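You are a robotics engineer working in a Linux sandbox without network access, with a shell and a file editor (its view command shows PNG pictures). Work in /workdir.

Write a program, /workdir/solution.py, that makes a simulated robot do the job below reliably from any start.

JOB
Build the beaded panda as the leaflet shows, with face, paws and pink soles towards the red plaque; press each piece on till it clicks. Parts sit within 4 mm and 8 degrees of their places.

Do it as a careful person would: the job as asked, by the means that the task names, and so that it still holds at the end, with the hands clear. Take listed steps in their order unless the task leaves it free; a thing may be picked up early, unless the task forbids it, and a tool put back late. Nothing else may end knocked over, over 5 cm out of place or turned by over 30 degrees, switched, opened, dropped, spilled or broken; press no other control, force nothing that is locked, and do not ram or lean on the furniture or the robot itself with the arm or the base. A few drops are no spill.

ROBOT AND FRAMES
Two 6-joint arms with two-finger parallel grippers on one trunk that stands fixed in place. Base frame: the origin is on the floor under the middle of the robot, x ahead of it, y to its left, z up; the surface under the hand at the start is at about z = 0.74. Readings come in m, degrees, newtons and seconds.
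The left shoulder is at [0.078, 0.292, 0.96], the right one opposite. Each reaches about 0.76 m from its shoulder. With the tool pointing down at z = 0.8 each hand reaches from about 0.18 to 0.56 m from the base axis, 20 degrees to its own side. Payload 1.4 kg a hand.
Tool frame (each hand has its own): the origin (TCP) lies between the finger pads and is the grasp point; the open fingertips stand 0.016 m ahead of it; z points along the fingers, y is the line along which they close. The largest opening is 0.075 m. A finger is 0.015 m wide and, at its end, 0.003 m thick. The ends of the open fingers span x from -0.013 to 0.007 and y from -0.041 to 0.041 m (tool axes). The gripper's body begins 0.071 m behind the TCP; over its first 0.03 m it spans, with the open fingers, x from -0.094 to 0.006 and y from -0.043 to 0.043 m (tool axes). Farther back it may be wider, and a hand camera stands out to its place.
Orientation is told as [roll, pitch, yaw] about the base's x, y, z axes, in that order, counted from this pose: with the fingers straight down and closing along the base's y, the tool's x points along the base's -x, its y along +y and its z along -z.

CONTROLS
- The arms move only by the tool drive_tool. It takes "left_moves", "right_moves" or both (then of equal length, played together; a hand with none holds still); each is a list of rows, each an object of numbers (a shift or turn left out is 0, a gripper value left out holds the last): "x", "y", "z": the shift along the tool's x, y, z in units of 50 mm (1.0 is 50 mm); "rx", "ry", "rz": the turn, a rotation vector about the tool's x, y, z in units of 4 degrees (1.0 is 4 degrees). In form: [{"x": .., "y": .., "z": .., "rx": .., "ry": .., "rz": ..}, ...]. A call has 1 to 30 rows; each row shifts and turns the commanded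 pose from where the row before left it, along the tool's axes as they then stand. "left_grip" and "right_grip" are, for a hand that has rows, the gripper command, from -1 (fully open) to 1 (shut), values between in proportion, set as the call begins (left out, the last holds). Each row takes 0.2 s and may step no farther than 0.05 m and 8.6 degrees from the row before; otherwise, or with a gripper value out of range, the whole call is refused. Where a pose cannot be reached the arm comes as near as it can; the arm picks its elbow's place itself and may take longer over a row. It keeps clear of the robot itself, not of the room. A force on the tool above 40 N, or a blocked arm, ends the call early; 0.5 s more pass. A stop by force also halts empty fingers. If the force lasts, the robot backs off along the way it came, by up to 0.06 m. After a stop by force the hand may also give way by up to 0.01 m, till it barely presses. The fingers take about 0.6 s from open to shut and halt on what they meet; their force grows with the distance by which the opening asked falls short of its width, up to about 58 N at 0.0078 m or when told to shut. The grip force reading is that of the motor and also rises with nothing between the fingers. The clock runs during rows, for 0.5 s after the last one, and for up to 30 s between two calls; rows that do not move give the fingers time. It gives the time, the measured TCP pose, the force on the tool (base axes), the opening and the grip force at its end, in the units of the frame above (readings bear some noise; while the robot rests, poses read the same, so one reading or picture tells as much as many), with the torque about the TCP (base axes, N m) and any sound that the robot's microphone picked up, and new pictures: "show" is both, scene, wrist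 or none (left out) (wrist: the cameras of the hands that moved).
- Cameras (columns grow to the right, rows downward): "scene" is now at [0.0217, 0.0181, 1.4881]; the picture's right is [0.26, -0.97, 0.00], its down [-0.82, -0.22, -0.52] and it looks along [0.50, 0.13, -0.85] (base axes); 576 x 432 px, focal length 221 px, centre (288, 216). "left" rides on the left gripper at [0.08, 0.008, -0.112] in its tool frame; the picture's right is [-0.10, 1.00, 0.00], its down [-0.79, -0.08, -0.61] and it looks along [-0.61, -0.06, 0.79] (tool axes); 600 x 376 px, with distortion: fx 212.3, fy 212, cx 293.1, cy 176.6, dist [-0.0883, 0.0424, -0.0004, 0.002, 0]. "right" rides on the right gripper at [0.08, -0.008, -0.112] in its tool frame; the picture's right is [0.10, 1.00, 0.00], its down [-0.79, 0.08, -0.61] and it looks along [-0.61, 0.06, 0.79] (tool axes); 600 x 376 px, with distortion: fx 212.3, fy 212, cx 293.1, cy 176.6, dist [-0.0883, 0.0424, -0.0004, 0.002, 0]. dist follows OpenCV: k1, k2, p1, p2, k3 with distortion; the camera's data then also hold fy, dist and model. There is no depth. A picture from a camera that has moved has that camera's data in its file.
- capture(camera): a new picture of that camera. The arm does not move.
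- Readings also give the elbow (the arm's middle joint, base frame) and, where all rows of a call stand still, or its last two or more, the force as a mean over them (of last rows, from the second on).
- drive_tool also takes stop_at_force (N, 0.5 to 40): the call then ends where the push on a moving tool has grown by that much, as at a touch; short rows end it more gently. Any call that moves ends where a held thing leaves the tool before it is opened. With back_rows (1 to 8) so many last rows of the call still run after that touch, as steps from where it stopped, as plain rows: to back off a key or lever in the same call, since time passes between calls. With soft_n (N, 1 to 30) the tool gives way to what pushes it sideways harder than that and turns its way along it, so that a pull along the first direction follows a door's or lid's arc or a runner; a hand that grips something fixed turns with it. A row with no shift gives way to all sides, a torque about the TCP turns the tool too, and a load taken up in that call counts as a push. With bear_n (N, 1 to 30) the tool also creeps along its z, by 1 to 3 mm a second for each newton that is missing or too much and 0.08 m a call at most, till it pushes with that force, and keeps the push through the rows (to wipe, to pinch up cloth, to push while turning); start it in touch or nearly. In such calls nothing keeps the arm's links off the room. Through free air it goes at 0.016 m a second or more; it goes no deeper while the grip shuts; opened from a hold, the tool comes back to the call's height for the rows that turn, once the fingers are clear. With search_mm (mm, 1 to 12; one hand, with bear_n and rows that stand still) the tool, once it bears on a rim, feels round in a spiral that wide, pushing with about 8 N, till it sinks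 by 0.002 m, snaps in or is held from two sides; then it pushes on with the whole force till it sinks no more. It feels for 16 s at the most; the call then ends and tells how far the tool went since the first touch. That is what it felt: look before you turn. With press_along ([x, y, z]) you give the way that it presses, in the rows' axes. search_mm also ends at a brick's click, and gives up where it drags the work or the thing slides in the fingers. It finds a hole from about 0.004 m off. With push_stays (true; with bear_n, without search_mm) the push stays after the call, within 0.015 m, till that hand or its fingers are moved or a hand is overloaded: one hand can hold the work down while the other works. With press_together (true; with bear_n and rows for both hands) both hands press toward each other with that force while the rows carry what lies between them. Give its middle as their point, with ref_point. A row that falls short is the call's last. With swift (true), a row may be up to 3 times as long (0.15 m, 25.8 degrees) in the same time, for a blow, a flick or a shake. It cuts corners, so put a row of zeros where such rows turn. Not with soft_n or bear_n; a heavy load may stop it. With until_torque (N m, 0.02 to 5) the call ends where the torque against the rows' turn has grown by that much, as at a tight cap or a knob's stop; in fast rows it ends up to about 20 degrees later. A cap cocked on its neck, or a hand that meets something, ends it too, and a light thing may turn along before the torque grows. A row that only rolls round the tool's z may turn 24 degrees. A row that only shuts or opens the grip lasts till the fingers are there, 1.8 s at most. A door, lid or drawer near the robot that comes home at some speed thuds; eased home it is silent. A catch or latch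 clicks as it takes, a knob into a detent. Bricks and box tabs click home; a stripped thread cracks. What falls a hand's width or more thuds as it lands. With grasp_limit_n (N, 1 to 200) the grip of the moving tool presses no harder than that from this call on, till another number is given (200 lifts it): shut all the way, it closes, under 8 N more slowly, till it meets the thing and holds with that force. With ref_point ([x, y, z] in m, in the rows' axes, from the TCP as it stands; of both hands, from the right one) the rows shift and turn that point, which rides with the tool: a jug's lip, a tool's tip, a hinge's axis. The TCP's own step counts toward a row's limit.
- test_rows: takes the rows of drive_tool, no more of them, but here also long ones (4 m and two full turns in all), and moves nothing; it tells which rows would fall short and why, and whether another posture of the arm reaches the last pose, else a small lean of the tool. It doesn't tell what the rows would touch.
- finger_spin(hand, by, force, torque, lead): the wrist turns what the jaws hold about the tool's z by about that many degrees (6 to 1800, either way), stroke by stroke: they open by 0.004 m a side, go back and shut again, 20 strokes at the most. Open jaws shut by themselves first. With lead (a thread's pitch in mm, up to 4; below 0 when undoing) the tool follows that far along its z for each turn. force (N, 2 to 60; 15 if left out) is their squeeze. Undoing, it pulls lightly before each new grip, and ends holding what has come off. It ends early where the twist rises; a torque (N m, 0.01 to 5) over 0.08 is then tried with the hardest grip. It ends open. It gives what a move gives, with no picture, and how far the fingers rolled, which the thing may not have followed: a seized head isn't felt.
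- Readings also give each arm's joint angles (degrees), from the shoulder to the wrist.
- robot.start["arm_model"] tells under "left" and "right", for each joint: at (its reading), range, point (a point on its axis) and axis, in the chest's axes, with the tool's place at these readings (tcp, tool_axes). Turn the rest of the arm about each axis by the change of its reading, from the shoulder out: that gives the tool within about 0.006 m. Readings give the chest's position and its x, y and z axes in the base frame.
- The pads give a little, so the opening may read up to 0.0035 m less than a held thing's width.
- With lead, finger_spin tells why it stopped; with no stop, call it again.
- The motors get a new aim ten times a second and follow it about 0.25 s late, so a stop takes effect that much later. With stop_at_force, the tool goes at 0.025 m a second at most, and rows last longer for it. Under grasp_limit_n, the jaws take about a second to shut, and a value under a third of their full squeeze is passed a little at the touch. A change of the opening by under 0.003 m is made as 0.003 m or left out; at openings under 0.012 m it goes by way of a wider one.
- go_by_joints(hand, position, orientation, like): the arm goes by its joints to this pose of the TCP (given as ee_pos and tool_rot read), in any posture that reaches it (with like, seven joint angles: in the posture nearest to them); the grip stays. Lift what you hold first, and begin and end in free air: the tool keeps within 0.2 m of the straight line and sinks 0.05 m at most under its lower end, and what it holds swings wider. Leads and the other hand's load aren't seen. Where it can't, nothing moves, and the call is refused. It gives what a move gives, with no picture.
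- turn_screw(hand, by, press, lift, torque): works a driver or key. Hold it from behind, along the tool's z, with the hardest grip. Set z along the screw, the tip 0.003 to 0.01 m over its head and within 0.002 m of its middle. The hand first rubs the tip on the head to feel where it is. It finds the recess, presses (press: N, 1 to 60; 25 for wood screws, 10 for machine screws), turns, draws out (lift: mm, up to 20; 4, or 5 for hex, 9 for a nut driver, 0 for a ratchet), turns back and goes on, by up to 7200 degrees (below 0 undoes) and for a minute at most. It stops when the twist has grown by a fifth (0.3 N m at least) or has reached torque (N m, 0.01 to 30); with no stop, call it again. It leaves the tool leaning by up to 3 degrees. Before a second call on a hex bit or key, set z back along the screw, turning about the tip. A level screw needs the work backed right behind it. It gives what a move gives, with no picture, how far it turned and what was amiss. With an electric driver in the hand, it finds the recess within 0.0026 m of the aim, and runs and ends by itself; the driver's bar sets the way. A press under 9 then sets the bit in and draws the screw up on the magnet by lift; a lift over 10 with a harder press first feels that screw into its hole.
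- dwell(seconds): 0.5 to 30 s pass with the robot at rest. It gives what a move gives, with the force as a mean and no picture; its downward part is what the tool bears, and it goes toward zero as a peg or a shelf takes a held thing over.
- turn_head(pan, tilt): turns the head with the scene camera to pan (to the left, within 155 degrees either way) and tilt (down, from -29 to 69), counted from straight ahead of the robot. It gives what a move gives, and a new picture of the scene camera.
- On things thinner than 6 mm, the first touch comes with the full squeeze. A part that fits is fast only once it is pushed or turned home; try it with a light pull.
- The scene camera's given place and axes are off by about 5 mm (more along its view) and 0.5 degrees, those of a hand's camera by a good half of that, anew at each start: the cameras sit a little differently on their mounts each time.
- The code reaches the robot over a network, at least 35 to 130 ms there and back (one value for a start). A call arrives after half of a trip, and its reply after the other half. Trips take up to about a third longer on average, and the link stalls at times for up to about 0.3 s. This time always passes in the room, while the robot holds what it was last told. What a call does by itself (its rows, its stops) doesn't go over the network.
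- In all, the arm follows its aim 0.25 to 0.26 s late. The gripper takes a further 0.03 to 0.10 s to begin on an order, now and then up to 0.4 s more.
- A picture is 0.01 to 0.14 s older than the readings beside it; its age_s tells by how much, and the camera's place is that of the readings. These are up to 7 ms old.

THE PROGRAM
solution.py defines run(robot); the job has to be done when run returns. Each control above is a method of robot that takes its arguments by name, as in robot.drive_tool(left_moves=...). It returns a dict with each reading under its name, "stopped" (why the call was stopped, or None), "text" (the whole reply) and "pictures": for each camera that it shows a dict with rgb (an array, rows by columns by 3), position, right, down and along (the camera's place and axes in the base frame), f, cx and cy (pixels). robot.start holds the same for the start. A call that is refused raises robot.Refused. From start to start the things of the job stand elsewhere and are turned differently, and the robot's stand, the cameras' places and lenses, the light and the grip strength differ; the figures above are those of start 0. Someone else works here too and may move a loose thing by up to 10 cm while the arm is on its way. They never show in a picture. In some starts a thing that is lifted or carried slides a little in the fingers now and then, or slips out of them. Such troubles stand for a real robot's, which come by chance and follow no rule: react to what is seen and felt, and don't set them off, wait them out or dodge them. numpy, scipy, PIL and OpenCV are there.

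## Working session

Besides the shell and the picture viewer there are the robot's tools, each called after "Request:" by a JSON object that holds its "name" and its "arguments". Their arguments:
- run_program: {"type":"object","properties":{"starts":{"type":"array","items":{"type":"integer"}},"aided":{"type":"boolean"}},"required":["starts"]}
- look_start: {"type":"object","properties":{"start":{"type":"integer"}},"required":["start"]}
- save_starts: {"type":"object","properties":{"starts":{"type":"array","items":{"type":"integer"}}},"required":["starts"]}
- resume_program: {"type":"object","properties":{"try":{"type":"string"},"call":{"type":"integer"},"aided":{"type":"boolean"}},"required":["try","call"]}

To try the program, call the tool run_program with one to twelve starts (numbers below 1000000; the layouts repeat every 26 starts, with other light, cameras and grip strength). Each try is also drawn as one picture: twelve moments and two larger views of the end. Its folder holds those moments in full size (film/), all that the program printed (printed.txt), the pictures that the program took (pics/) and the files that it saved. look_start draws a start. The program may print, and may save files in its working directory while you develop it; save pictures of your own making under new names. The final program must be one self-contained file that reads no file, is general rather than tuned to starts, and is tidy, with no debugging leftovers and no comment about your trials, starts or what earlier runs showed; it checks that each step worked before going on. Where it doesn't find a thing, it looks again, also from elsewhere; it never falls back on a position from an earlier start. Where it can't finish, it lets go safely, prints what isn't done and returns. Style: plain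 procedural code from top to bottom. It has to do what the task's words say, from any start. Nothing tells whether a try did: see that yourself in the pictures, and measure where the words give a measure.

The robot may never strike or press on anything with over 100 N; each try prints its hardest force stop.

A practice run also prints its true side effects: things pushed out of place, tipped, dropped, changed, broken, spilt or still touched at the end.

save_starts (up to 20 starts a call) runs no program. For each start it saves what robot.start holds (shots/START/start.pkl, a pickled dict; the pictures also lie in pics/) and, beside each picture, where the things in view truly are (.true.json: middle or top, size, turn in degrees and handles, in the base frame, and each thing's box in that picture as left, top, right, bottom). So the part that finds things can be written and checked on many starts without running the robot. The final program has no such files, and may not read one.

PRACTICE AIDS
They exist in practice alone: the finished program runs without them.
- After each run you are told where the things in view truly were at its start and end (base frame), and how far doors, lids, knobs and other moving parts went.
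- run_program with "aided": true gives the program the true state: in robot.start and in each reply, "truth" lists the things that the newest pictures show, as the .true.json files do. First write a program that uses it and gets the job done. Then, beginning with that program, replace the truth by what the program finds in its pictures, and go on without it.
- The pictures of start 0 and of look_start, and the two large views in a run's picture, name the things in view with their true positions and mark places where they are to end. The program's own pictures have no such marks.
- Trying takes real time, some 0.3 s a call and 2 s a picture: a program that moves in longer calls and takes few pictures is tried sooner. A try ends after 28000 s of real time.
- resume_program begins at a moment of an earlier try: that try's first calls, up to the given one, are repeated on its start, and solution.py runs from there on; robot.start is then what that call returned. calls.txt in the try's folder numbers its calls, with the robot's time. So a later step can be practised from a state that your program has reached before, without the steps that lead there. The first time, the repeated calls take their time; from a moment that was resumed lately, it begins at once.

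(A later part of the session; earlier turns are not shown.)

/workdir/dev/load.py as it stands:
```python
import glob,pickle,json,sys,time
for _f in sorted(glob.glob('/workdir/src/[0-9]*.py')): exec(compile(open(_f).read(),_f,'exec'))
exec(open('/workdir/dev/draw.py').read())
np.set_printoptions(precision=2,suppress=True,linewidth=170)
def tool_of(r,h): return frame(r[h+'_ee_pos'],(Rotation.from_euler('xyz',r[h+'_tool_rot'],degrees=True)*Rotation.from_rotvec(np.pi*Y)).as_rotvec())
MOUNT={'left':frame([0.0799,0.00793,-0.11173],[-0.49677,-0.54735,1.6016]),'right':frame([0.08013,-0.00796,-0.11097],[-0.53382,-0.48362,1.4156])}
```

```bash
cd /workdir && cat src/72_toppled.py && cat src/90_main.py
```

```text
# ---------------------------------------------------------------- parts that have fallen

# The faces of each part that have no beads, as (x, z, radius, up or down).
BARE = {"body": [(0, 0, 11.5, -1), (0, 50, 11, 1)], "head": [(0, 0, 11.5, -1), (17, 42, 7, 1), (-17, 42, 7, 1)], "foot": [(0, 0, 6, -1)],
        "ear": [(0, 0, 7, -1)], "tail": [(0, 0, 3.5, -1)], "yoke": [(0, 0, 11, -1), (0, 19, 10, 1)], "sprig": [(0, 0, 4, -1)]}
AROUND = np.c_[np.cos(np.arange(32) * np.pi / 16), np.sin(np.arange(32) * np.pi / 16)]
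FINE = 0.5 * MM


def middle_of(name):
    return GRIPS[name][0] * MM * Z


def corners_of(name):
    """A part's outermost points, from its middle."""
    points = np.vstack([piece for piece, _ in SHAPES[name]]) - middle_of(name)
    return points[np.unique(np.argmax(points @ ball((0, 0, 0), 1, "", -1, count=200)[0].T, 0))]


def close_up(picture, name, centre):
    """A part as a camera would see it that looks straight at it: how far its outline reaches each way, and maps of its surface."""
    ahead = carry(np.linalg.inv(picture["camera"]), centre)
    turn, distance = frame(turn=Rotation.align_vectors([ahead], [Z])[0].as_rotvec()), np.linalg.norm(ahead)
    half = int((np.linalg.norm(corners_of(name), axis=1).max() + 16 * MM) / FINE)
    grid = np.dstack(np.meshgrid(*[np.arange(-half, half + 1) * FINE] * 2))
    uv = pixels(picture, carry(turn, np.dstack([grid, np.full(grid.shape[:2], distance)])))
    rgb, hidden = colours_at(picture, uv), ndimage.map_coordinates(picture["hidden"], uv.T[::-1], order=0, cval=1).T > 0
    light = np.log(rgb.mean(-1).clip(0) + 12)
    xx, xy, yy = (ndimage.gaussian_filter(light, 1.6, order) for order in ((0, 2), (1, 1), (2, 0)))
    beads, near = (-(xx + yy) / 2 - np.hypot((xx - yy) / 2, xy)).clip(0), np.exp(-np.sum(grid ** 2, -1) / (0.3 * half * FINE) ** 2)
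    beaded = cv2.dilate((beads > max(0.25 * np.percentile(beads[near > 0.2], 97), 0.004)).astype(np.uint8), disc(5))
    beaded = cv2.erode(cv2.morphologyEx(beaded, cv2.MORPH_OPEN, disc(8)), disc(3)) > 0
    like = cv2.GaussianBlur(likeness(picture, rgb, SHAPES[name][0][1]), (0, 0), 1.5) > 0.5
    # Against something of its own colour, a part is told by its beads alone.
    for cue in (beaded | like, beaded):
        labels, count = ndimage.label(ndimage.binary_fill_holes(cv2.morphologyEx((cue & ~hidden).astype(np.uint8), cv2.MORPH_CLOSE, disc(3))))
        mask = labels == 1 + np.argmax(np.r_[ndimage.sum_labels(near, labels, 1 + np.arange(count)), 0])
        if mask.sum() == mask[4:-4, 4:-4].sum():
            break
    if mask.sum() < 200:
        return None
    reach = grid[mask] @ AROUND.T
    clear = ndimage.binary_erosion(~hidden, disc(4))[mask][reach.argmax(0)]
    beads, inner = cv2.GaussianBlur(beads * mask, (0, 0), 1.5), cv2.erode(mask.astype(np.uint8), disc(2)) > 0
    fine, coarse = (cv2.GaussianBlur(light * mask, (0, 0), size) / (cv2.GaussianBlur(mask * 1.0, (0, 0), size) + 1e-6) for size in (3, 9))
    maps = {"bare": (0.55 - beads / (beads[mask].mean() + 1e-9)).clip(-1) * inner, "hole": np.tanh((coarse - fine - 0.08) / 0.12) * inner,
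            "pink": 2 * likeness(picture, rgb, "pink") - 1, "dark": 2 * ramp(np.median(light[mask]) - light, 0.3, 0.9) * mask - 0.6}
    view = {"camera": picture["camera"] @ turn, "distance": distance, "reach": reach.max(0), "clear": clear, "maps": maps}
    return view if clear.mean() > 0.6 else None


def marks_of(name):
    """Points on a part's surface that stand out, by kind: each a row of its place, normal and weight."""
    k = np.arange(24) + 0.5
    face = np.sqrt(k / 24)[:, None] * np.c_[np.cos(2.4 * k), np.sin(2.4 * k), 0 * k]
    marks = {"hole": [np.r_[2 * MM * Z, -Z, 2.0]],
             "bare": [np.r_[(point * radius + [x, 0, z]) * MM, side * Z, radius / 24] for x, z, radius, side in BARE[name] for point in face]}
    colour, patches = SPOTS.get(name, PLAIN)
    for points, normals in patches:
        step = len(points) // 16 + 1
        marks.setdefault(colour, []).extend(np.c_[points, normals, np.full(len(points), 3 * step / len(points))][::step])
    return {kind: np.array(rows) for kind, rows in marks.items()}


def rate_turns(view, name, centre, turns):
    """How well a close-up shows the part with each of these turns about its middle, and by how much it is seen off."""
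    def seen(points):
        points = carry(M, points.astype(np.float32))
        return points[..., :2] * (view["distance"] / points[..., 2:])

    M, ways = (np.linalg.inv(view["camera"]) @ frame(centre, turns)).astype(np.float32), AROUND[view["clear"]]
    misses = view["reach"][view["clear"]] - (seen(corners_of(name)) @ ways.T.astype(np.float32)).max(1)
    basis, weight = np.c_[ways, np.ones(len(ways))], np.ones(misses.shape)
    for _ in range(3):
        shift = np.linalg.solve((basis.T * weight[:, None]) @ basis + np.diag([0.01, 0.01, 8]), ((weight * misses) @ basis)[..., None])[..., 0]
        weight = 1 / (1 + ((misses - shift @ basis.T) / (0.8 * MM)) ** 2)
    score = 6 * np.log(weight).mean(1)
    for kind, marks in marks_of(name).items():
        uv = (seen(marks[:, :3] - middle_of(name)) + shift[:, None, :2]) / FINE + len(view["maps"][kind]) // 2
        square = -M[:, 2, :3] @ marks[:, 3:6].T
        score += (ndimage.map_coordinates(view["maps"][kind], uv.T[::-1], order=1).T * ramp(square, 0.15, 0.7)) @ marks[:, 6]
    return score, shift[:, :2]


def rate_poses(views, name, centre, turns):
    """How well the close-ups show the part with each of these turns, resting on the table or the plinth, and where its middle then is."""
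    scores, shifts = zip(*(rate_turns(view, name, centre, turns) for view in views))
    ways, shifts = np.vstack([view["camera"][:3, :2].T for view in views]), np.hstack(shifts)
    offset = np.linalg.solve(ways.T @ ways + 0.05 * np.eye(3), ways.T @ shifts.T).T
    bottom = centre[2] + offset[:, 2] + (frame(turn=turns)[:, 2, :3] @ corners_of(name).T).min(1) - TABLE
    floating = np.minimum(np.abs(bottom), np.abs(bottom - PLINTH_TOP)) / (5 * MM)
    return sum(scores) - np.log1p(((shifts - offset @ ways.T) / (2 * MM)) ** 2).sum(1) - 6 * np.log1p(floating ** 2).clip(max=2), centre + offset


def how_it_lies(pictures, name, centre):
    """The frame of a fallen part that fits the pictures best, with its score for each picture that shows it."""
    views = [view for view in (close_up(picture, name, centre) for picture in pictures) if view]
    if len(views) < 3:
        return -np.inf, None
    # A part can't rest at a slight tilt, and upright is the likeliest of its rests.
    turns = Rotation.from_quat(RANDOM.normal(size=(6000, 4)))
    turns = np.vstack([turns_of(name, 5)[:, None] * Z, turns[turns.apply(Z)[:, 2] < np.cos(35 * DEG)].as_rotvec()])
    for finer in (True, False):
        scores, centres = rate_poses(views, name, centre, turns)
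        scores += (8 if name == "yoke" else 3) * np.all(turns[:, :2] == 0, 1)
        best = np.argmax(scores)
        if finer and turns[best, :2].any():
            turns = (Rotation.from_rotvec(RANDOM.normal(0, 6 * DEG, (500, 3))) * Rotation.from_rotvec(turns[best])).as_rotvec()
        else:
            return scores[best] / len(views), frame(centres[best], turns[best]) @ frame(-middle_of(name))


def look_round(hand, centre, distance, pictures, steep):
    """A picture of a point, from above or from low down, and from a side from which none of these pictures shows it."""
    poses = viewpoints(hand, centre, distance, 6000)
    if not len(poses):
        raise Trouble("no place to look from")
    ways = (poses @ mount(hand))[:, :3, 3] - centre
    lines = centre + unit(ways)[:, None] * np.arange(45, 150, 6)[:, None] * MM
    free = np.all(lines[..., 2] > WORLD["maps"][2][cells(lines)], 1)
    behind = centre - (ways / ways[:, 2:].clip(30 * MM))[:, None] * np.array([20, 35, 50])[:, None] * MM
    plain = np.mean(WORLD["clutter"][cells(behind)] < TABLE + 1 * MM, 1)
    new = np.min([np.linalg.norm(unit(ways) - unit(picture["camera"][:3, 3] - centre), axis=1) for picture in pictures] or [0], 0)
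    gains = 2 * free + 0.5 * plain + np.minimum(new, 0.9) - 0.7 * np.linalg.norm(ways, axis=1) / distance
    travel(hand, poses[np.argmax(gains + (3 if steep else -1) * unit(ways)[:, 2])])
    return snapshot(hand)


def locate_fallen(hand, thing):
    """Looks at a part from all round, to tell what it is and how it lies."""
    name, pictures = kinds_like(thing["name"])[0], []
    centre = carry(thing["pose"], middle_of(name))
    others = sum((shape_of(other) for other in WORLD["things"] if apart(other["pose"], thing["pose"]) > 18 * MM), moved(WORLD["base"], WORLD["built"][2:]))
    for count in range(7):
        pictures.append(look_round(hand, centre, 0.13, pictures, steep=count < 2))
        if count < 3:
            found = [match(pictures, SHAPES[name][:1], PLAIN, raised(standing(*centre[:2]), level), 22 * MM, [0])
                     for level in (0, PLINTH_TOP)[:1 + over_plinth(centre, 22 * MM)]]
            score, pose = max(found, key=lambda fit: fit[0] - 0.2 * (over_plinth(fit[1][:3, 3]) != (fit[1][2, 3] > TABLE + 1 * MM)))
            centre = carry(pose, middle_of(name))
        if count == 1 and score < 0.2:
            raise missed(thing)
    apart_from_others = [dict(picture, hidden=picture["hidden"] | mask_of(picture, others, 2)) for picture in pictures]
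    fits = {kind: how_it_lies(apart_from_others, kind, centre) for kind in kinds_like(name)}
    name = max(fits, key=lambda kind: fits[kind][0])
    if fits[name][0] < -9:
        raise missed(thing)
    track = new_track(hand, SHAPES[name], fits[name][1], spread_of(3, 3, 4, 4), SPOTS.get(name, PLAIN))
    track["views"] = [view for view in (observe(track, picture) for picture in pictures) if view["match"] > 0.45]
    solve(track)
    thing.update(name=name, pose=track["pose"])
    if not toppled(thing):
        thing["pose"] = upright(thing["pose"])
    confirm(thing)
    return track


def toppled(thing):
    return part_frame(thing)[2, 2] < np.cos(22 * DEG)


def spy(picture, name, places):
    """Lists what may be this part in a hand's picture: on the table, on the plinth or loose on its peg. Tells whether any of it is new."""
    picture, built = wide_view(picture), moved(WORLD["base"], WORLD["built"])
    panda = mask_of(picture, built[1:], 4) > picture["hidden"]
    picture["hidden"] |= panda
    picture["maps"]["table"][mask_of(picture, built[:1], 0)] = 1
    table, found = from_above(picture, np.maximum(picture["maps"]["table"], picture["hidden"])), []
    for level in (0, PLINTH_TOP):
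        lowered = dict(picture, camera=raised(picture["camera"], -level))
        found += [dict(new_thing(thing["name"], raised(thing["pose"], level), thing["scores"]), kept=True) for thing in find_parts(lowered, table)
                  if over_plinth(thing["pose"][:3, 3]) == (level > 0) and merit(thing, name) > 0.3]
    if stalk_is_missing():
        found += [dict(thing, kept=True) for thing in find_stalk(picture, table)]
    for place in places * (name != "stalk"):
        pose = WORLD["base"] @ frame((np.array(place) + 6 * Z) * MM)
        score, pose = match([picture], SHAPES[name], PLAIN, pose, 8 * MM, turns_of(name, 15))
        if score > 0.35 and picture["hidden"][mask_of(picture, moved(pose, SHAPES[name]), 0) & ~panda].sum() == 0:
            found.append(new_thing(name, pose, {name: score}, kept=True))
    found = [thing for thing in found if not any(same_place(thing, old) for old in WORLD["things"] if old["known"] or old["misses"] > 1)]
    WORLD["things"] = found + [old for old in WORLD["things"] if not any(same_place(thing, old) for thing in found)]
    update_maps()
    return bool(found)


# ---------------------------------------------------------------- the job
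# WORLD["steps"] lists what is still to be built, each step with its open places.

def usable_hands():
    """A hand that can't be calibrated is left out, as long as the other one can."""
    return [hand for hand in HANDS if ARMS[hand]["failures"] < 3] or HANDS


def nearest_hand(pose):
    return min(usable_hands(), key=lambda hand: np.linalg.norm(pose[:3, 3] - SHOULDER[hand]))


def ready(hand):
    """Tells whether a hand is calibrated; if it is not, that is done instead."""
    WORLD["hand"] = hand
    if ARMS[hand]["calibrated"]:
        return True
    calibrate(hand)
    return False


def resting_place(hand):
    """Where, and turned how, the held part is easily put down; chance has a say, so that it shows another side."""
    poses = np.array([[standing(*spot[:2], turn) for turn in HEADINGS] for spot in free_spots(WORLD["maps"], 45 * MM, 12)]).reshape(-1, 4, 4)
    held = ARMS[hand]["held"]
    for sits in (held["frame"], np.linalg.inv(grasps(held["name"])[0, 3] @ mount(hand))):
        held["frame"] = sits
        costs = effort(hand, raised(holding_at(hand, poses), 8 * MM), opening_now(hand) + 10 * MM, WORLD["maps"], 2)
        if np.isfinite(costs).any():
            return poses[np.argmin(costs + RANDOM.uniform(0, 1, len(costs)))]
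        WORLD["fallen"].add(held["name"])
    raise Trouble("no room to put a part down")


def clear_hands():
    """Parks both hands and looks at the table; a part that a hand still holds is then put down."""
    for hand in HANDS:
        held = ARMS[hand]["held"]
        if held and (abs(opening_now(hand) - held["opening"]) > 4 * MM or WORLD["refusals"] > 1):
            WORLD["fallen"].add(held["name"])
        if held and opening_now(hand) < 1 * MM:
            ARMS[hand]["held"], WORLD["lost"] = None, np.r_[tool_now(hand)[:2, 3], TABLE]
        park(hand)
    survey()
    for hand in HANDS:
        if ARMS[hand]["held"]:
            put_down(hand, resting_place(hand))
            park(hand)


def fasten(hand, track, place, target):
    """Presses the held part on, and ticks its place off once it has clicked."""
    name, places = WORLD["steps"][0]
    WORLD["clicked"] = False
    try:
        press_on(hand, track, target)
    finally:
        if WORLD["clicked"]:
            rest = [other for other in places if other != place]
            WORLD.update(steps=[(name, rest)] * bool(rest) + WORLD["steps"][1:], built=WORLD["built"] + moved(target, SHAPES[name]),
                         refusals=0, moves=0, troubles=0, searches=0)
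            update_maps()
            let_go(hand)


def search(name, places):
    """Looks with a hand's camera for a part that the scene camera doesn't show: where one fell, at the plinth, all over the table."""
    aims = [WORLD[key] for key in ("lost",) if key in WORLD] + [WORLD["base"][:3, 3]]
    aims += [np.array([x, y, TABLE]) for x, y in ((0.3, 0.15), (0.55, 0.3), (0.55, -0.2), (0.3, -0.2), (0.3, 0.45))]
    aim = aims[WORLD["searches"] % len(aims)]
    hand, pictures = nearest_hand(frame(aim)), []
    if not ready(hand):
        return
    WORLD["searches"] += 1
    WORLD["fallen"].add(name)
    rivals = [thing for thing in WORLD["things"] if thing["known"] and thing["name"] == RIVALS.get(name)]
    for thing in rivals * (len(rivals) > len(dict(WORLD["steps"]).get(RIVALS.get(name), []))):
        thing["known"] = False
    for _ in range(3):
        pictures.append(look_round(hand, aim, 0.22, pictures, steep=True))
        if spy(pictures[-1], name, places):
            break


def add_part(name, places):
    """Takes a part one move nearer to one of these places."""
    thing = max(WORLD["things"], key=lambda thing: merit(thing, name), default=None)
    if thing is None or merit(thing, name) < (0.1 if WORLD["searches"] else 0.3):
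        return search(name, places)
    plan = plan_for(thing, thing["name"] if thing["name"] in STALKS else name, places)
    hand = plan["hand"] if plan else nearest_hand(thing["pose"])
    if not ready(hand):
        return
    if name in WORLD["fallen"] and name != "stalk" and thing["pose"][2, 3] < TABLE + 2 * PLINTH_TOP:
        track = locate_fallen(hand, thing)
    if not toppled(thing):
        base = locate_base(hand, 2, 20 * MM, spread_of(3, 1, 0.2, 2))[0]
    if not toppled(thing) or name == "stalk":
        track = locate_part(hand, thing)
    if part_of(thing["name"]) != name:
        return
    plan = plan_for(thing, thing["name"], places)
    if plan is None:
        thing["misses"] += 1
        raise Trouble("no way to move the " + name)
    if plan["hand"] != hand:
        thing["shunned"] = hand
        return
    pick_up(hand, thing, track, plan["grasp"])
    if plan["place"] is None:
        put_down(hand, plan["target"])
    else:
        fasten(hand, base, plan["place"], plan["target"])


def next_move():
    """Does the next thing that the job needs: finds the plinth, slides it to where the hands get at it, or moves a part."""
    name, places = WORLD["steps"][0]
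    if not WORLD["base_known"]:
        hand = nearest_hand(WORLD["base"])
        if ready(hand):
            locate_base(hand, 2, 25 * MM, spread_of(5, 1, 0.2, 4))
        return
    shift = plan_shift(WORLD["steps"][:3]) if name in ("foot", "tail") else None
    if shift is None:
        add_part(name, places)
    elif ready(shift["hand"]):
        slide_base(shift["hand"], shift["grasp"], shift["way"])


def begin(robot):
    WORLD.update(robot=robot, reply=robot.start, clicked=False, things=[], built=PLINTH, base_seen=None, steps=STEPS, hand=HANDS[0],
                 fallen=set(), refusals=0, moves=0, troubles=0, searches=0, airways=relief(np.zeros((0, 3)), TABLE + 0.15))
    for hand in HANDS:
        ARMS[hand] = dict(first_errors(hand), mount=np.linalg.inv(tool_reading(hand)) @ camera_of(robot.start["pictures"][hand]),
                          held=None, calibrated=False, failures=0)
        jump(hand, joints_for(hand, parked(hand)))
    robot.turn_head(pan=10, tilt=57)


def run(robot):
    begin(robot)
    while WORLD["steps"] and WORLD["moves"] < 30:
        WORLD["moves"] += 1
        try:
            clear_hands()
            next_move()
        except (Trouble, robot.Refused) as trouble:
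            print(trouble)
            WORLD["troubles"] += 1
            if WORLD["troubles"] % 5 == 0:
                ARMS[WORLD["hand"]]["calibrated"] = False
    for _ in range(4):
        try:
            clear_hands()
            break
        except (Trouble, robot.Refused) as trouble:
            print(trouble)
    print("Not done: " + ", ".join(name for name, _ in WORLD["steps"]) if WORLD["steps"] else "The panda is built.")
```

```bash
cd /workdir && cat src/80_handle.py && cat src/70_locate.py
```

```text
# ---------------------------------------------------------------- handling the parts

def height_over(hand, T):
    return tool_now(hand)[2, 3] - T[2, 3]


def hover_over(hand, T, opening=None):
    """Travels to the lowest clear place straight over a tool frame."""
    poses = raised(T, np.arange(30, 160, 4)[:, None] * MM)
    kept = clearance(raised(poses, -8 * MM), bulk_of(hand, opening or opening_now(hand)), WORLD["airways"])
    travel(hand, poses[np.argmax(np.minimum(kept, 3))], opening)


def sink(hand, T, height, step=12 * MM):
    """Lets the hand down gently, straight over a tool frame, to this height. Tells whether it got there."""
    start, lagging = height_over(hand, T), 0
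    for level in np.linspace(start, height, int(max(start - height, 0) / step) + 2)[1:]:
        ease(hand, raised(T, level))
        lagging = lagging + 1 if height_over(hand, T) > level + 1 * MM + step / 3 else 0
        if lagging > 1:
            return False
    return True


def settle(hand, T):
    """Corrects the hand's place till it is at a true tool frame."""
    for _ in range(4):
        if np.linalg.norm(between(tool_now(hand), T)[:3]) < 0.6 * MM:
            break
        ease(hand, T)


def rise(hand, height):
    T = tool_now(hand)
    ARMS[hand].update(lag=np.zeros(6), goal=None)
    drive(hand, list(joints_for(hand, raised(T, np.linspace(0, height, 4)[1:, None]))), 8 * MM)


def grip(hand, opening):
    drive(hand, [], opening=opening)


def update(track, picture, what):
    """Adds a view to a track, and gives the thing's frame as it lies from there."""
    view = observe(track, picture)
    if view["match"] < 0.35:
        raise Trouble("the " + what + " has been moved")
    track["views"].append(view)
    solve(track)
    return anchored(track, view)


def fit_load(hand, picture, sizes):
    """Fits the held part, which may have moved by about so many mm and degrees: ahead, aside and up from where it is gripped."""
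    held = ARMS[hand]["held"]
    part = tool_now(hand) @ mount(hand) @ held["frame"]
    pads = np.linalg.inv(part) @ frame(carry(part, middle_of(held["name"])), stance_of(tool_now(hand))[3] * Z)
    spread = adjoint(pads) @ np.diag(np.square(sizes * np.repeat([MM, DEG], 3))) @ adjoint(pads).T
    if held["name"] not in SYMMETRY or held["name"] == "stalk":
        spread[5] = spread[:, 5] = 0
    hiding = moved(np.linalg.inv(mount(hand)), gripper(picture["opening"]))
    return fit_view(picture, SHAPES[held["name"]], held["frame"], spread + np.eye(6) * 1e-9, hiding, SPOTS.get(held["name"], PLAIN))


def grain(picture):
    """The fine detail of a picture, evened out for light and shade."""
    light = np.log(picture["rgb"].astype(np.float32).mean(-1) + 12)
    fine = cv2.GaussianBlur(light, (0, 0), 0.8) - cv2.GaussianBlur(light, (0, 0), 3)
    return fine / np.sqrt(cv2.GaussianBlur(fine * fine, (0, 0), 5) + 0.03 ** 2)


def same_beads(held, picture):
    """Whether the held part's beads lie where they lay in the last picture of it."""
    before = held["picture"]
    mask = stencil(before["hidden"].shape, [pixels(before, piece) for piece, _ in moved(held["frame"], SHAPES[held["name"]])])
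    mask = (cv2.dilate(mask, disc(2)) > cv2.dilate(before["hidden"].astype(np.uint8), disc(2))).astype(np.float32)
    x, y, width, height = cv2.boundingRect(mask.astype(np.uint8))
    mask, old, new = mask[y:y + height, x:x + width], grain(before)[y:y + height, x:x + width], np.pad(grain(picture), 8)[y:y + height + 16, x:x + width + 16]
    alike = cv2.matchTemplate(new, old * mask, cv2.TM_CCORR) / np.sqrt(cv2.matchTemplate(new * new, mask, cv2.TM_CCORR) * np.sum(old * old * mask))
    return alike[7:10, 7:10].max() > max(0.38, alike.max() - 0.1)


def check_load(hand, picture):
    """Makes sure that the held part has not slid in the fingers; if it has, finds how it sits now."""
    held = ARMS[hand]["held"]
    if abs(picture["opening"] - held["opening"]) > 4 * MM:
        raise Trouble("the " + held["name"] + " has slipped from the fingers")
    if not same_beads(held, picture):
        start, views = held["frame"], []
        for drop in np.arange(-8, 17, 4) * MM:
            held["frame"] = start @ frame(-drop * Z)
            views.append(fit_load(hand, picture, np.array([1.5, 0.5, 2, 1, 4, 2])))
            views[-1]["match"] -= 10 * abs(drop)
        held["frame"] = max(views, key=lambda view: view["match"])["frame"]
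        marks = np.array([0 * Z, middle_of(held["name"])])
        if np.abs(pixels(picture, carry(start, marks)) - pixels(picture, carry(held["frame"], marks))).max() > 3:
            held["picture"] = picture
            raise Trouble("the " + held["name"] + " has slid in the fingers")
    held["picture"] = picture


def pick_up(hand, thing, track, grasp):
    """Grips a located part, lifts it, and finds how it sits in the hand."""
    name, part = part_of(thing["name"]), part_frame(dict(thing, pose=track["pose"]))
    core, whole = (np.ptp(np.vstack([piece for piece, _ in pieces]) @ grasp[:3, 1]) for pieces in (SHAPES[name][:1], SHAPES[name]))
    opening = min(max(core, GRIPS[name][2] * MM) + 14 * MM, OPEN)
    hover_over(hand, part @ grasp, opening)
    for height in (16 * MM, 0):
        part = part_frame(dict(thing, pose=update(track, snapshot(hand), name)))
        if not sink(hand, part @ grasp, height):
            raise Trouble("the fingers met something on the way to the " + name)
    settle(hand, part @ grasp)
    grip(hand, 0)
    if not core - 5 * MM < opening_now(hand) < whole + 3 * MM:
        release(hand, opening)
        thing["misses"] += 1
        raise Trouble("the fingers did not close on the " + name)
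    picture = snapshot(hand)
    sits = np.linalg.inv(tool_now(hand)) @ part
    sits[1, 3] -= carry(sits, middle_of(name))[1]
    held = ARMS[hand]["held"] = {"name": name, "frame": np.linalg.inv(mount(hand)) @ sits, "opening": opening_now(hand), "picture": picture}
    rise(hand, 45 * MM)
    WORLD["things"] = [other for other in WORLD["things"] if other is not thing] + [dict(thing, name="holder", kept=True)] * (thing["name"] == "stalk")
    update_maps()
    picture = snapshot(hand)
    held["frame"] = fit_load(hand, picture, np.array([1.5, 0.7, 0.8, 1, 1, 4]))["frame"]
    check_load(hand, picture)


def holding_at(hand, T):
    """The tool's frame at which the held part has this frame."""
    return T @ np.linalg.inv(mount(hand) @ ARMS[hand]["held"]["frame"])


def release(hand, opening):
    """Takes the load off the fingers and opens them."""
    for _ in range(3):
        try:
            drive(hand, [joints_now(hand)], 15 * MM)
            return grip(hand, opening)
        except Trouble as trouble:
            print(trouble)


def let_go(hand):
    release(hand, min(opening_now(hand) + 10 * MM, OPEN))
    ARMS[hand]["held"] = None
    rise(hand, 30 * MM)


def put_down(hand, pose):
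    """Sets the held part on the table."""
    name, T = ARMS[hand]["held"]["name"], holding_at(hand, pose)
    hover_over(hand, T)
    if sink(hand, T, 8 * MM):
        sink(hand, T, -14 * MM, 3 * MM)
    let_go(hand)
    if name == "stalk":
        WORLD["fallen"].add(name)
        name = "standing stalk"
    if name not in STALKS or pose[2, 2] > 0.9:
        seen = standing(*carry(pose, middle_of(part_of(name)))[:2], yaw_of(pose))
        WORLD["things"].append(new_thing(name, pose, {name: 1}, seen=seen, known=True, kept=True))
    update_maps()


def pushing(hand, joints, point, force):
    """The command that makes the soft joints push straight down at a point with this force."""
    return joints - force * (adjoint(frame(-point)) @ forward(hand, joints)[1])[2] / STIFFNESS


def press(hand, point):
    """Presses down harder and harder till there is a click; the soft joints are eased off after each push."""
    joints = joints_now(hand)
    give = np.linalg.norm(between(tool_reading(hand), forward(hand, pushing(hand, joints, point, 1))[0])[:3])
    eased = 0
    for force in (5, 12, 18, 23, 28, 33):
        if WORLD["clicked"]:
            break
        forces = np.r_[np.arange(eased + 4, force, 4), [force] * 3]
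        eased = min(force, 60 * MM / give)
        try:
            drive(hand, [pushing(hand, joints, point, each) for each in np.r_[forces, np.arange(force - 8, eased, -8), eased]], 22 * MM)
        except NoWay:
            eased = 0
    ARMS[hand].update(lag=np.zeros(6), goal=None)


def press_on(hand, track, target):
    """Brings the held part to its place on the tracked plinth, feels its way onto the peg and presses it home."""
    name = ARMS[hand]["held"]["name"]
    mouth = (12 if name == "stalk" else 8) * MM
    # A part that comes to rest lower than this has taken the peg.
    seated = ((8.2 if name == "head" else 5.5) + 1.5 * WORLD["refusals"]) * MM
    hover_over(hand, holding_at(hand, track["pose"] @ target))
    WORLD["clicked"] = False
    for height in (mouth + 10 * MM, mouth + 4 * MM):
        picture = snapshot(hand)
        check_load(hand, picture)
        place = update(track, picture, "plinth") @ target
        sink(hand, holding_at(hand, place), height, 8 * MM)
    heading = stance_of(tool_now(hand))[3]
    offsets = np.array([(0, 0), (2.5, 0), (-2.5, 0), (0, 2.5), (0, -2.5), (4.5, 2), (-4.5, -2), (4.5, -2), (-4.5, 2)]) * MM
    levels = []
    for last in [False] * len(offsets) + [True]:
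        offset = offsets[np.argmin(levels) if last else len(levels)]
        T = frame(carry(frame(turn=heading * Z), np.r_[offset, 0])) @ holding_at(hand, place)
        settle(hand, raised(T, mouth + 3 * MM))
        sink(hand, T, -2 * MM, 2 * MM)
        levels.append(height_over(hand, T))
        if levels[-1] < (mouth + 2 * MM if last else seated):
            press(hand, place[:3, 3])
            seated = levels[-1] - 1 * MM
        if WORLD["clicked"]:
            return
        drive(hand, [joints_now(hand)], 15 * MM)
        ease(hand, raised(T, mouth + 4 * MM))
        picture = snapshot(hand)
        check_load(hand, picture)
        place = update(track, picture, "plinth") @ target
    WORLD["refusals"] += 1
    raise Trouble("the " + name + " does not go on")


def slide_base(hand, grasp, way):
    """Takes the plinth by the body and slides it along a way."""
    track = locate_base(hand, 2, 20 * MM, spread_of(3, 1, 0.2, 2))[0]
    hover_over(hand, track["pose"] @ grasp, OPEN)
    base = update(track, snapshot(hand), "plinth")
    if not sink(hand, base @ grasp, 0):
        raise Trouble("the fingers met something on the way to the body")
    settle(hand, base @ grasp)
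    grip(hand, 0)
    try:
        drive(hand, list(joints_for(hand, raised(base @ way @ grasp, 3 * MM))), 8 * MM)
        ease(hand, base @ way[-1] @ grasp)
    finally:
        WORLD.update(base=upright(tool_now(hand) @ np.linalg.inv(grasp)), base_known=False)
        release(hand, OPEN)
        update_maps()


# ---------------------------------------------------------------- looking closely

def viewpoints(hand, centre, distance, count=2500):
    """Tool frames, clear of everything, from which the camera has a point in view from about this far."""
    bearing = np.arctan2(*(centre - SHOULDER[hand])[1::-1])
    sight = unit(np.c_[RANDOM.uniform(-0.45, 0.45, count), RANDOM.uniform(-0.55, -0.05, count), np.ones(count)])
    ahead = carry(mount(hand), sight * distance * RANDOM.uniform(1, 1.9, (count, 1)))
    poses = pose_of(np.c_[np.zeros((count, 3)), bearing + RANDOM.uniform(-2.1, 2.1, count), RANDOM.uniform(0, 45 * DEG, count)])
    poses[:, :3, 3] = centre - np.einsum("nab,nb->na", poses[:, :3, :3], ahead)
    poses = poses[joint_room(hand, poses) > 6 * DEG][:600]
    doubt = min(0.6 * np.sqrt(ARMS[hand]["spread"][3, 3]), 30 * MM)
    return poses[clearance(raised(poses, -14 * MM - doubt), bulk_of(hand, OPEN), WORLD["airways"][-1:]) > 0][:120]


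def next_viewpoint(track, distance):
    """The tool frame from which the camera would learn most about the tracked thing."""
    hand, heights = track["hand"], WORLD["maps"][0]
    marks = cloud(track["shape"], 4 * MM)
    marks = marks[RANDOM.choice(len(marks), 14)]
    placed, centre = carry(track["pose"], marks), carry(track["pose"], marks.mean(0))
    hiding = moved(np.linalg.inv(mount(hand)), gripper(opening_now(hand)) + load_of(hand))
    poses, gains = viewpoints(hand, centre, distance), []
    for T in poses:
        joints, eye = joints_for(hand, T), (T @ mount(hand))[:3, 3]
        M, change, scatter = expect(track, joints)
        seen, lines = carry(M, marks), placed[:, None] + unit(eye - placed)[:, None] * np.arange(20, 120, 6)[:, None] * MM
        free = np.all(lines[..., 2] > heights[cells(lines)] - 3 * MM, 1) | (placed[:, 2] < heights[cells(placed)] - 1 * MM)
        free &= (gap_to(hiding, seen) > 0.03) & (np.abs(seen[:, 0]) < 1.1 * seen[:, 2]) & (seen[:, 1] > -0.75 * seen[:, 2])
        flat = [carry(M @ nudge(step), marks[free]) for step in np.vstack([np.zeros(6), np.eye(6) * 1e-6])]
        flat = np.array([(p[:, :2] / p[:, 2:]).ravel() for p in flat])
        known = (flat[1:] - flat[0]) @ (flat[1:] - flat[0]).T * (120 / 1e-6) ** 2
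        gain = np.linalg.slogdet(np.eye(6) + known @ (change @ track["spread"] @ change.T + scatter))[1]
        gain -= np.linalg.slogdet(np.eye(6) + known @ scatter)[1]
        gain += 3 * np.mean([facing(M, *spot)[1].mean().clip(0, 0.7) for spot in track["spots"][1]] or [0])
        gain -= sum(np.exp(-np.sum((view["joints"] - joints) ** 2) / 0.5) for view in track["views"])
        gains.append(gain + 8 * free.mean() - 0.4 * np.abs(joints - joints_now(hand)).max() - 2 * np.hypot(*unit(eye - centre)[:2]) ** 2)
    if not gains:
        raise Trouble("no place to look from")
    return poses[np.argmax(gains)]


def look(track, distance):
    travel(track["hand"], next_viewpoint(track, distance))
    return snapshot(track["hand"])


def follow(hand, shape, spots, pictures, pose, spread, reach):
    """A track of a thing that lies within this reach of a frame in each of these pictures."""
    track = new_track(hand, shape, pose, spread, spots)
    found = [match([picture], shape, spots, pose, reach, [0])[1] for picture in pictures]
    for guesses in (found, [None] * len(found)):
        track["views"] = [view for view in map(observe, [track] * len(found), pictures, guesses) if view["match"] > 0.45]
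        solve(track)
    return track


def vote(pictures, shape, spots, pose, reach, turns):
    """How well the pictures show a shape near a frame, at each of these turns from it."""
    steps = np.linspace(-reach, reach, 41)
    return np.array([np.mean([match_view(picture, shape, spots, pose @ frame(turn=turn * Z), combos(steps, steps, [0])).max()
                              for picture in pictures]) for turn in turns])


def doubt_of(track):
    """How unsure the tracked thing's frame is as the hand sees it: shifts and turns."""
    if not track["views"]:
        return np.full(6, np.inf)
    change = expect(track, track["views"][-1]["joints"])[1]
    return np.sqrt(np.diag(change @ track["spread"] @ change.T))


def missed(thing):
    thing.update(misses=thing["misses"] + 1, known=False, kept=False)
    return Trouble("the " + thing["name"] + " is not where it seemed to be")


def confirm(thing):
    """Marks a thing as known, and strikes out what else seemed to be in its place."""
    thing.update(known=True, kept=part_of(thing["name"]) in WORLD["fallen"])
    points = cloud(shape_of(dict(thing, pose=thing["seen"])), 4 * MM)[:, :2]
    WORLD["things"] = [other for other in WORLD["things"] if other["known"] or np.linalg.norm(points - other["seen"][:2, 3], axis=1).min() > 8 * MM]
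    update_maps()


def locate_part(hand, thing):
    """Looks at a loose thing from several sides, to tell what it is, where it stands and how it is turned."""
    name, pose, pictures = kinds_like(thing["name"])[0], thing["pose"], []
    track = new_track(hand, loose_shape(name), pose, spread_of(6, 1.5, 0.3, 15), SPOTS.get(name, PLAIN))
    for count in range(1, 7):
        pictures.append(look(track, 0.2 if name in STALKS else 0.14))
        votes = {kind: vote(pictures, loose_shape(kind), SPOTS.get(kind, PLAIN), pose, 22 * MM, turns_of(kind, 10)) for kind in kinds_like(name)}
        name = max(votes, key=lambda kind: votes[kind].max())
        shape, spots, score, turns = loose_shape(name), SPOTS.get(name, PLAIN), votes[name].max(), turns_of(name, 10)
        if score < 0.45 and count > 1:
            break
        turn = turns[np.argmax(votes[name])]
        others = [votes[kind].max() for kind in votes if kind != name]
        others += list(votes[name][np.cos((turns - turn) * 360 / SYMMETRY.get(name, 1)) < 0.5]) if name != "stalk" else []
        found = match(pictures[-1:], shape, spots, pose, 22 * MM, [turn])[1]
        propped = np.diag(np.square([0, 0, 8 * MM, 8 * DEG, 0, 0])) * (name in LYING)
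        track = follow(hand, shape, spots, pictures, found, spread_of(6, 1.5, 0.3, 8 if name in SYMMETRY else 0.5) + propped, 12 * MM)
        doubt = doubt_of(track)
        sure = score > max(others, default=0) + 0.04 and doubt[2] < 1.1 * MM and (name not in SYMMETRY or doubt[5] < 1.8 * DEG)
        if len(track["views"]) >= (2 if sure else 5):
            break
    if score < 0.45 or len(track["views"]) < 2:
        raise missed(thing)
    thing.update(name=name, pose=upright(track["pose"]))
    confirm(thing)
    return track


def locate_base(hand, views, reach, spread):
    """Looks at the plinth, with what is built on it, from several sides."""
    shape, pose, pictures = WORLD["built"], WORLD["base"], []
    track = new_track(hand, shape, pose, spread)
    while len(track["views"]) < views:
        if len(pictures) > 2 * len(track["views"]) + 2:
            WORLD["base_seen"] = None
            raise Trouble("the plinth is not where it seemed to be")
        pictures.append(look(track, 0.18))
        if len(pictures) <= 3:
            turns = combos([0] if WORLD["base_known"] else [0, 90, 180, 270], [-8, -4, 0, 4, 8]).sum(1) * DEG
            turn = turns[np.argmax(vote(pictures, shape, PLAIN, pose, reach, turns))]
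            track = follow(hand, shape, PLAIN, pictures, pose @ frame(turn=turn * Z), spread, reach)
        else:
            track["views"] += [view for view in [observe(track, pictures[-1])] if view["match"] > 0.45]
            solve(track)
    WORLD.update(base=upright(track["pose"]), base_known=True)
    update_maps()
    return track, pictures


def calibrate(hand):
    """Learns an arm's errors from many views of the plinth, whose place then holds for both arms."""
    arm, seen = ARMS[hand], WORLD["base_seen"]
    arm.update(first_errors(hand), failures=arm["failures"] + 1)
    learn_mount(hand, [snapshot(hand)])
    track, pictures = locate_base(hand, 7, 45 * MM, spread_of(2, 0.2, 0.05, 2.5))
    park(hand)
    survey()
    if WORLD["base_seen"] is not seen:
        raise Trouble("the plinth has been moved")
    learn_mount(hand, pictures)
    track = dict(new_track(hand, track["shape"], track["first"][1], spread_of(2, 0.2, 0.05, 2.5)), views=track["views"])
    solve(track)
    arm.update(errors=track["errors"], spread=track["spread"][:15, :15], calibrated=True, failures=0)
```

```bash
cd /workdir && cat dev/aid.py dev/e7.py dev/brief.py dev/shots.py
```

```text
import pickle,time,traceback
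np.set_printoptions(precision=1,suppress=True,linewidth=190)
OUT=open('out.txt','w')
def log(*a):
    _print('%6.1f'%WORLD['reply']['clock'],*a,file=OUT); OUT.flush()
_print=print
def print(*a):
    _print(*a); log('PRINT',*a)
NAME={'panda body':'body','panda shoulder yoke':'yoke','panda head':'head','panda ear':'ear','panda foot':'foot','panda tail':'tail','bamboo stalk':'stalk','bamboo sprig':'sprig','panda plinth':'plinth'}
OFF={'yoke':(0,8.5),'head':(0,2.3),'sprig':(-6.5,0)}
def true_pose(t): return frame([*t['centre'][:2],t['foot_top_z'][0]],t['yaw']*DEG*Z)@frame(np.r_[OFF.get(NAME[t['name']],(0,0)),0]*MM)
def truth_near(name,T):
    c=[t for t in WORLD['reply'].get('truth',[]) if NAME.get(t['name'])==part_of(name)]
    if not c: return ''
    t=min(c,key=lambda t:apart(true_pose(t),T)); P=true_pose(t); sym=SYMMETRY.get(name,1)
    return 'TRUE-est %s yaw %.1f tilt %s'%((P[:3,3]-T[:3,3])*1e3,((yaw_of(P)-yaw_of(T))/DEG+sym/2)%sym-sym/2,t['tilt'])
def show(T): return '%s yaw %.1f'%(T[:3,3]*1e3,yaw_of(T)/DEG)
def wrapped(name,after=None,before=None):
    f=globals()[name]
    def g(*a,**k):
        if before: before(*a,**k)
        r=f(*a,**k)
        if after: after(r,*a,**k)
        return r
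    globals()[name]=g
def _sent(r,hand,rows,**k):
    ex=[l for l in r['text'].split('\n') if not any(l.startswith(k) for k in ('left_','right_','chest','head','left joints','right joints','clock','pictures','stops so far'))]
    if ex: log('   send',hand,len(rows),ex,'F',r[hand+'_ft_force'],'w',r[hand+'_grip_width'])
wrapped('send',_sent)
def _pic(): return max([int(f[:3]) for f in __import__('os').listdir('pics')],default=0) if __import__('os').path.isdir('pics') else 0
wrapped('survey',lambda r:log('survey base',show(WORLD['base_seen']),' '.join('%s%s(%d,%d)%.2f'%(t['name'],'!'*t['known']+'k'*t['kept']+'?'*t['misses'],*t['pose'][:2,3]*1e3,max(t['scores'].values())) for t in WORLD['things'])))
wrapped('calibrate',lambda r,h:log('calibrated',h,ARMS[h]['errors'][:6]/DEG,ARMS[h]['errors'][6:12]*1e3,ARMS[h]['errors'][12:]/DEG))
wrapped('locate_part',lambda tr,h,t:log('located',h,t['name'],show(tr['pose']),'doubt',doubt_of(tr)/np.repeat([MM,DEG],3),[(round(float(v['match']),2),round(v['strain'])) for v in tr['views']],truth_near(t['name'],tr['pose'])))
wrapped('locate_base',lambda r,h,*a:log('base',h,show(r[0]['pose']),len(r[1]),[(round(float(v['match']),2),round(v['strain'])) for v in r[0]['views']],truth_near('plinth',r[0]['pose'])))
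def tilt_of(T): return '%.0f'%(np.arccos(np.clip(T[2,2],-1,1))/DEG)
wrapped('plan_for',lambda p,t,n,*a:log('plan',n,'NONE') if p is None else log('plan',n,p['hand'],'%.1f'%p['cost'],p['place'],'grasp',stance_of(part_frame(dict(t,name=n))@p['grasp'])[3:]/DEG,show(p['target']),'tilt',tilt_of(part_frame(dict(t,name=n))),'->',tilt_of(p['target'])))
def near_centre(T,name):
    c=[t for t in WORLD['reply'].get('truth',[]) if t['name'] in NAME and NAME[t['name']]!='plinth']; m=carry(T,middle_of(part_of(name)))
    if not c: return ''
    t=min(c,key=lambda t:np.linalg.norm(np.array(t['centre'])-m)); return 'TRUE %s off %s tilt %s yaw %s'%(NAME[t['name']],(np.array(t['centre'])-m)*1e3,t['tilt'],t['yaw'])
wrapped('locate_fallen',lambda tr,h,t:log('FALLEN',h,t['name'],show(tr['pose']),'tilt',tilt_of(tr['pose']),[(round(float(v['match']),2),round(v['strain'])) for v in tr['views']],near_centre(tr['pose'],t['name'])))
wrapped('how_it_lies',lambda r,p,n,c:log('   lies',n,'%.1f'%r[0],r[1] is not None and tilt_of(r[1])))
wrapped('spy',lambda r,p,n,pl:log('   spy',n,r,' '.join('%s%s(%d,%d,%d)%.2f'%(t['name'],'!'*t['known'],*t['pose'][:3,3]*1e3,max(t['scores'].values())) for t in WORLD['things'] if t['kept'])))
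wrapped('search',before=lambda n,pl:log('SEARCH',n,WORLD['searches'],[(t['centre'],t['tilt']) for t in WORLD['reply'].get('truth',[]) if NAME.get(t['name'])==n]))
wrapped('update',lambda T,tr,pic,what:log('   update',what,show(T),'vs track',(T[:3,3]-tr['pose'][:3,3])*1e3,'match %.2f n %d strain %.0f'%(tr['views'][-1]['match'],tr['views'][-1]['points'],tr['views'][-1]['strain']),truth_near(what,T)))
def _load(v,h,pic,sz):
    H=ARMS[h]['held']; d=between(H['frame'],v['frame']); R=(mount(h)@H['frame'])[:3,:3]
    log('   load',H['name'],'w %.1f'%(pic['opening']*1e3),'shift(tool)',R@d[:3]*1e3,'turn(tool)',R@d[3:]/DEG,'match %.2f n %d'%(v['match'],v['points']),truth_near(H['name'],pic['camera']@v['frame']))
wrapped('fit_load',_load)
wrapped('sink',lambda r,h,T,z,*a:log('   sink to %.1f'%(z*1e3),r,'off',(tool_now(h)[:3,3]-T[:3,3])*1e3,'F',WORLD['reply'][h+'_ft_force']))
_press=press
def press(hand,point):
    T0=tool_now(hand); d=drive
    def dd(*a,**k):
        d(*a,**k); log('      press moved',(tool_now(hand)[:3,3]-T0[:3,3])*1e3,between(T0,tool_now(hand))[3:]/DEG,'part z %.1f'%(((tool_now(hand)@mount(hand)@ARMS[hand]['held']['frame'])[2,3]-point[2])*1e3 if ARMS[hand]['held'] else 0),'F',WORLD['reply'][hand+'_ft_force'],WORLD['clicked'])
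    globals()['drive']=dd
    try: return _press(hand,point)
    finally: globals()['drive']=d
wrapped('put_down',lambda r,h,p:log('put down',show(p),tilt_of(p)))
wrapped('press_on',lambda r,h,tr,p:log('PRESSED ON',show(p)))
wrapped('plan_shift',lambda p,*a:p and log('shift',p['hand'],stance_of(p['grasp'])[3:]/DEG,show(p['way'][-1])))
wrapped('same_beads',lambda r,*a:r or log('   beads differ'))
SHOTS=open('shots.pkl','wb')
def _shot(P,h):
    pickle.dump(dict({k:v for k,v in P.items() if k not in ('rgb','hidden','maps')},hand=h,t=WORLD['reply']['clock'],png=cv2.imencode('.png',P['rgb'][...,::-1])[1],truth=WORLD['reply'].get('truth'),
        arm=dict(ARMS[h],held=ARMS[h]['held'] and dict(ARMS[h]['held'],picture=None)),base=WORLD['base']),SHOTS); SHOTS.flush()
wrapped('snapshot',_shot)
_run=run
def run(robot):
    try:
        _run(robot); verdict(robot)
    except Exception:
        log(traceback.format_exc()); raise
def verdict(robot):
    tr=robot.capture(camera='scene').get('truth')
    if not tr: return
    B=[true_pose(t) for t in tr if t['name']=='panda plinth']
    if not B: return log('RESULT no plinth')
    out=[];ok=True
    for name,places in STEPS:
        for p in places:
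            c=[(between(B[0]@frame(np.array(p)*MM),true_pose(t)),t) for t in tr if NAME.get(t['name'])==name]
            if not c: out.append(name+' unseen'); continue
            d,t=min(c,key=lambda e:np.linalg.norm(e[0][:3])); sym=SYMMETRY.get(name,1) if name!='stalk' else 1; yaw=(d[5]/DEG+sym/2)%sym-sym/2
            good=np.linalg.norm(d[:3])<3.5*MM and abs(yaw)<8; ok&=good
            out.append('%s%s %.1f/%.0f'%('' if good else 'BAD ',name,np.linalg.norm(d[:3])*1e3,yaw))
    log('RESULT','ok' if ok else 'FAIL',' '.join(out))

import os
START=int(os.getcwd().split('start')[-1])
_S=dict(STEPS)
KIND={0:(['stalk','sprig'],['stalk','stalk','sprig!']),1:(['body','foot','tail'],['foot','foot!','tail']),2:(['body','yoke','head','ear'],['yoke!','ear','ear!']),3:(['stalk','sprig'],['stalk','stalk!','sprig']),
      4:(['body','foot','tail'],['body!','foot','tail!']),5:(['body','yoke','head','ear'],['head!','ear','ear'])}[START%6]
ORDER=[(n,_S[n]) for n in KIND[0]]+[s for s in STEPS if s[0] not in KIND[0]]; DROPS=list(KIND[1]); RNG=np.random.default_rng(START)
LIMIT=1700
_begin=begin
def begin(robot):
    _begin(robot); WORLD['steps']=ORDER
_drive=drive
def drive(hand,path,step=25*MM,opening=None):
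    H=ARMS[hand]['held']
    D=H and [d for d in DROPS if d.strip('!')==H['name']]
    if D and step==16*MM and WORLD.get('pressing') and len(path)>3:
        DROPS.remove(D[0]); end='!' in D[0]; k=len(path) if end else max(int(len(path)*RNG.uniform(0.15,0.9)),1)
        twist=np.r_[0,0,0,RNG.uniform(-20,10),RNG.uniform(-20,20),0]*DEG*(not end)
        J=np.clip(path[k-1]+twist,LOWEST+3*DEG,HIGHEST-3*DEG); T=true_tool(hand,J)
        if clearance(T[None],bulk_of(hand,opening_now(hand)),WORLD['maps'])[0]<3: J=path[k-1]
        _drive(hand,path[:k]+[J],step)
        _drive(hand,[path[min(k,len(path)-1)]],step,min(opening_now(hand)+12*MM,OPEN)); _drive(hand,[],opening=0)
        WORLD['robot'].dwell(seconds=2)
        tr=WORLD['robot'].capture(camera='scene')['truth']+WORLD['robot'].capture(camera=hand)['truth']
        log('DROPPED',H['name'],'at',tool_now(hand)[:3,3]*1e3,'base',show(WORLD['base']),{(tuple(t['centre']),t['tilt']) for t in tr if NAME.get(t['name'])==H['name']})
        jump(hand,joints_now(hand)); raise Trouble('the held thing left the tool')
    return _drive(hand,path,step,opening)
_fasten=fasten
def fasten(*a):
    WORLD['pressing']=True
    try: _fasten(*a)
    finally: WORLD['pressing']=False
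_next=next_move
def next_move():
    if WORLD['reply']['clock']>LIMIT or WORLD['steps'][0][0] not in KIND[0]: WORLD['moves']=99; return log('TIME')
    _next()
def verdict(robot): log('RESULT',WORLD['steps'][0],DROPS)
import sys,re
run=sys.argv[1]; t0=float(sys.argv[2]) if len(sys.argv)>2 else 0; t1=float(sys.argv[3]) if len(sys.argv)>3 else 1e9; more=len(sys.argv)>4
for l in open('/workdir/runs/%s/out.txt'%run):
    try: t=float(l[:7])
    except: print(l.rstrip()); continue
    if not t0<=t<=t1: continue
    w=l[7:]
    if not more and (w.startswith(('   ','base','calibrated')) and not w.startswith(('   lies','   spy')) or w.startswith('survey')): continue
    w=re.sub(r'\[\([0-9., ()]*\)\]','',w) if not more else w
    w=re.sub(r'doubt \[[^]]*\]','',w); w=re.sub(r' +',' ',w)
    print('%.0f'%t,w.rstrip()[:230])
exec(open('/workdir/dev/load.py').read())
NAME={'panda body':'body','panda shoulder yoke':'yoke','panda head':'head','panda ear':'ear','panda foot':'foot','panda tail':'tail','bamboo stalk':'stalk','bamboo sprig':'sprig','panda plinth':'plinth'}
def shots(run):
    out=[]
    with open('/workdir/runs/%s/shots.pkl'%run,'rb') as f:
        while True:
            try: out.append(pickle.load(f))
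            except EOFError: break
    return out
def pic(S,t=None):
    s=S if t is None else min(S,key=lambda s:abs(s['t']-t))
    P=dict(s,rgb=cv2.imdecode(s['png'],1)[...,::-1].copy(),maps={})
    ARMS[s['hand']]=s['arm']
    P['hidden']=covered(P,moved(np.linalg.inv(mount(s['hand'])),gripper(s['opening'])))
    return P
def overlay(P,shapes,box=None,k=3):
    im=cv2.resize(P['rgb'],None,fx=k,fy=k,interpolation=cv2.INTER_CUBIC)
    for shape,col in shapes:
        pts=outline(P,shape,[])[0]
        for u,v in pixels(P,pts): cv2.circle(im,(int((u+.5)*k),int((v+.5)*k)),1,col,-1)
    if box: im=im[box[1]*k:box[3]*k,box[0]*k:box[2]*k]
    return im
def scenes(run):
    return sorted(glob.glob('/workdir/runs/%s/pics/*scene.png'%run),key=lambda f:int(f.split('/')[-1].split('_')[0]))
def scene(f):
    j=json.load(open(f[:-4]+'.json')); P=dict(j,rgb=cv2.imread(f)[...,::-1].copy())
    return P
def built_upto(n):
    b=list(PLINTH)
    for name,p in [(n_,p) for n_,ps in STEPS for p in ps][:n]: b=b+moved(frame(np.array(p)*MM),SHAPES[name])
    return b
```

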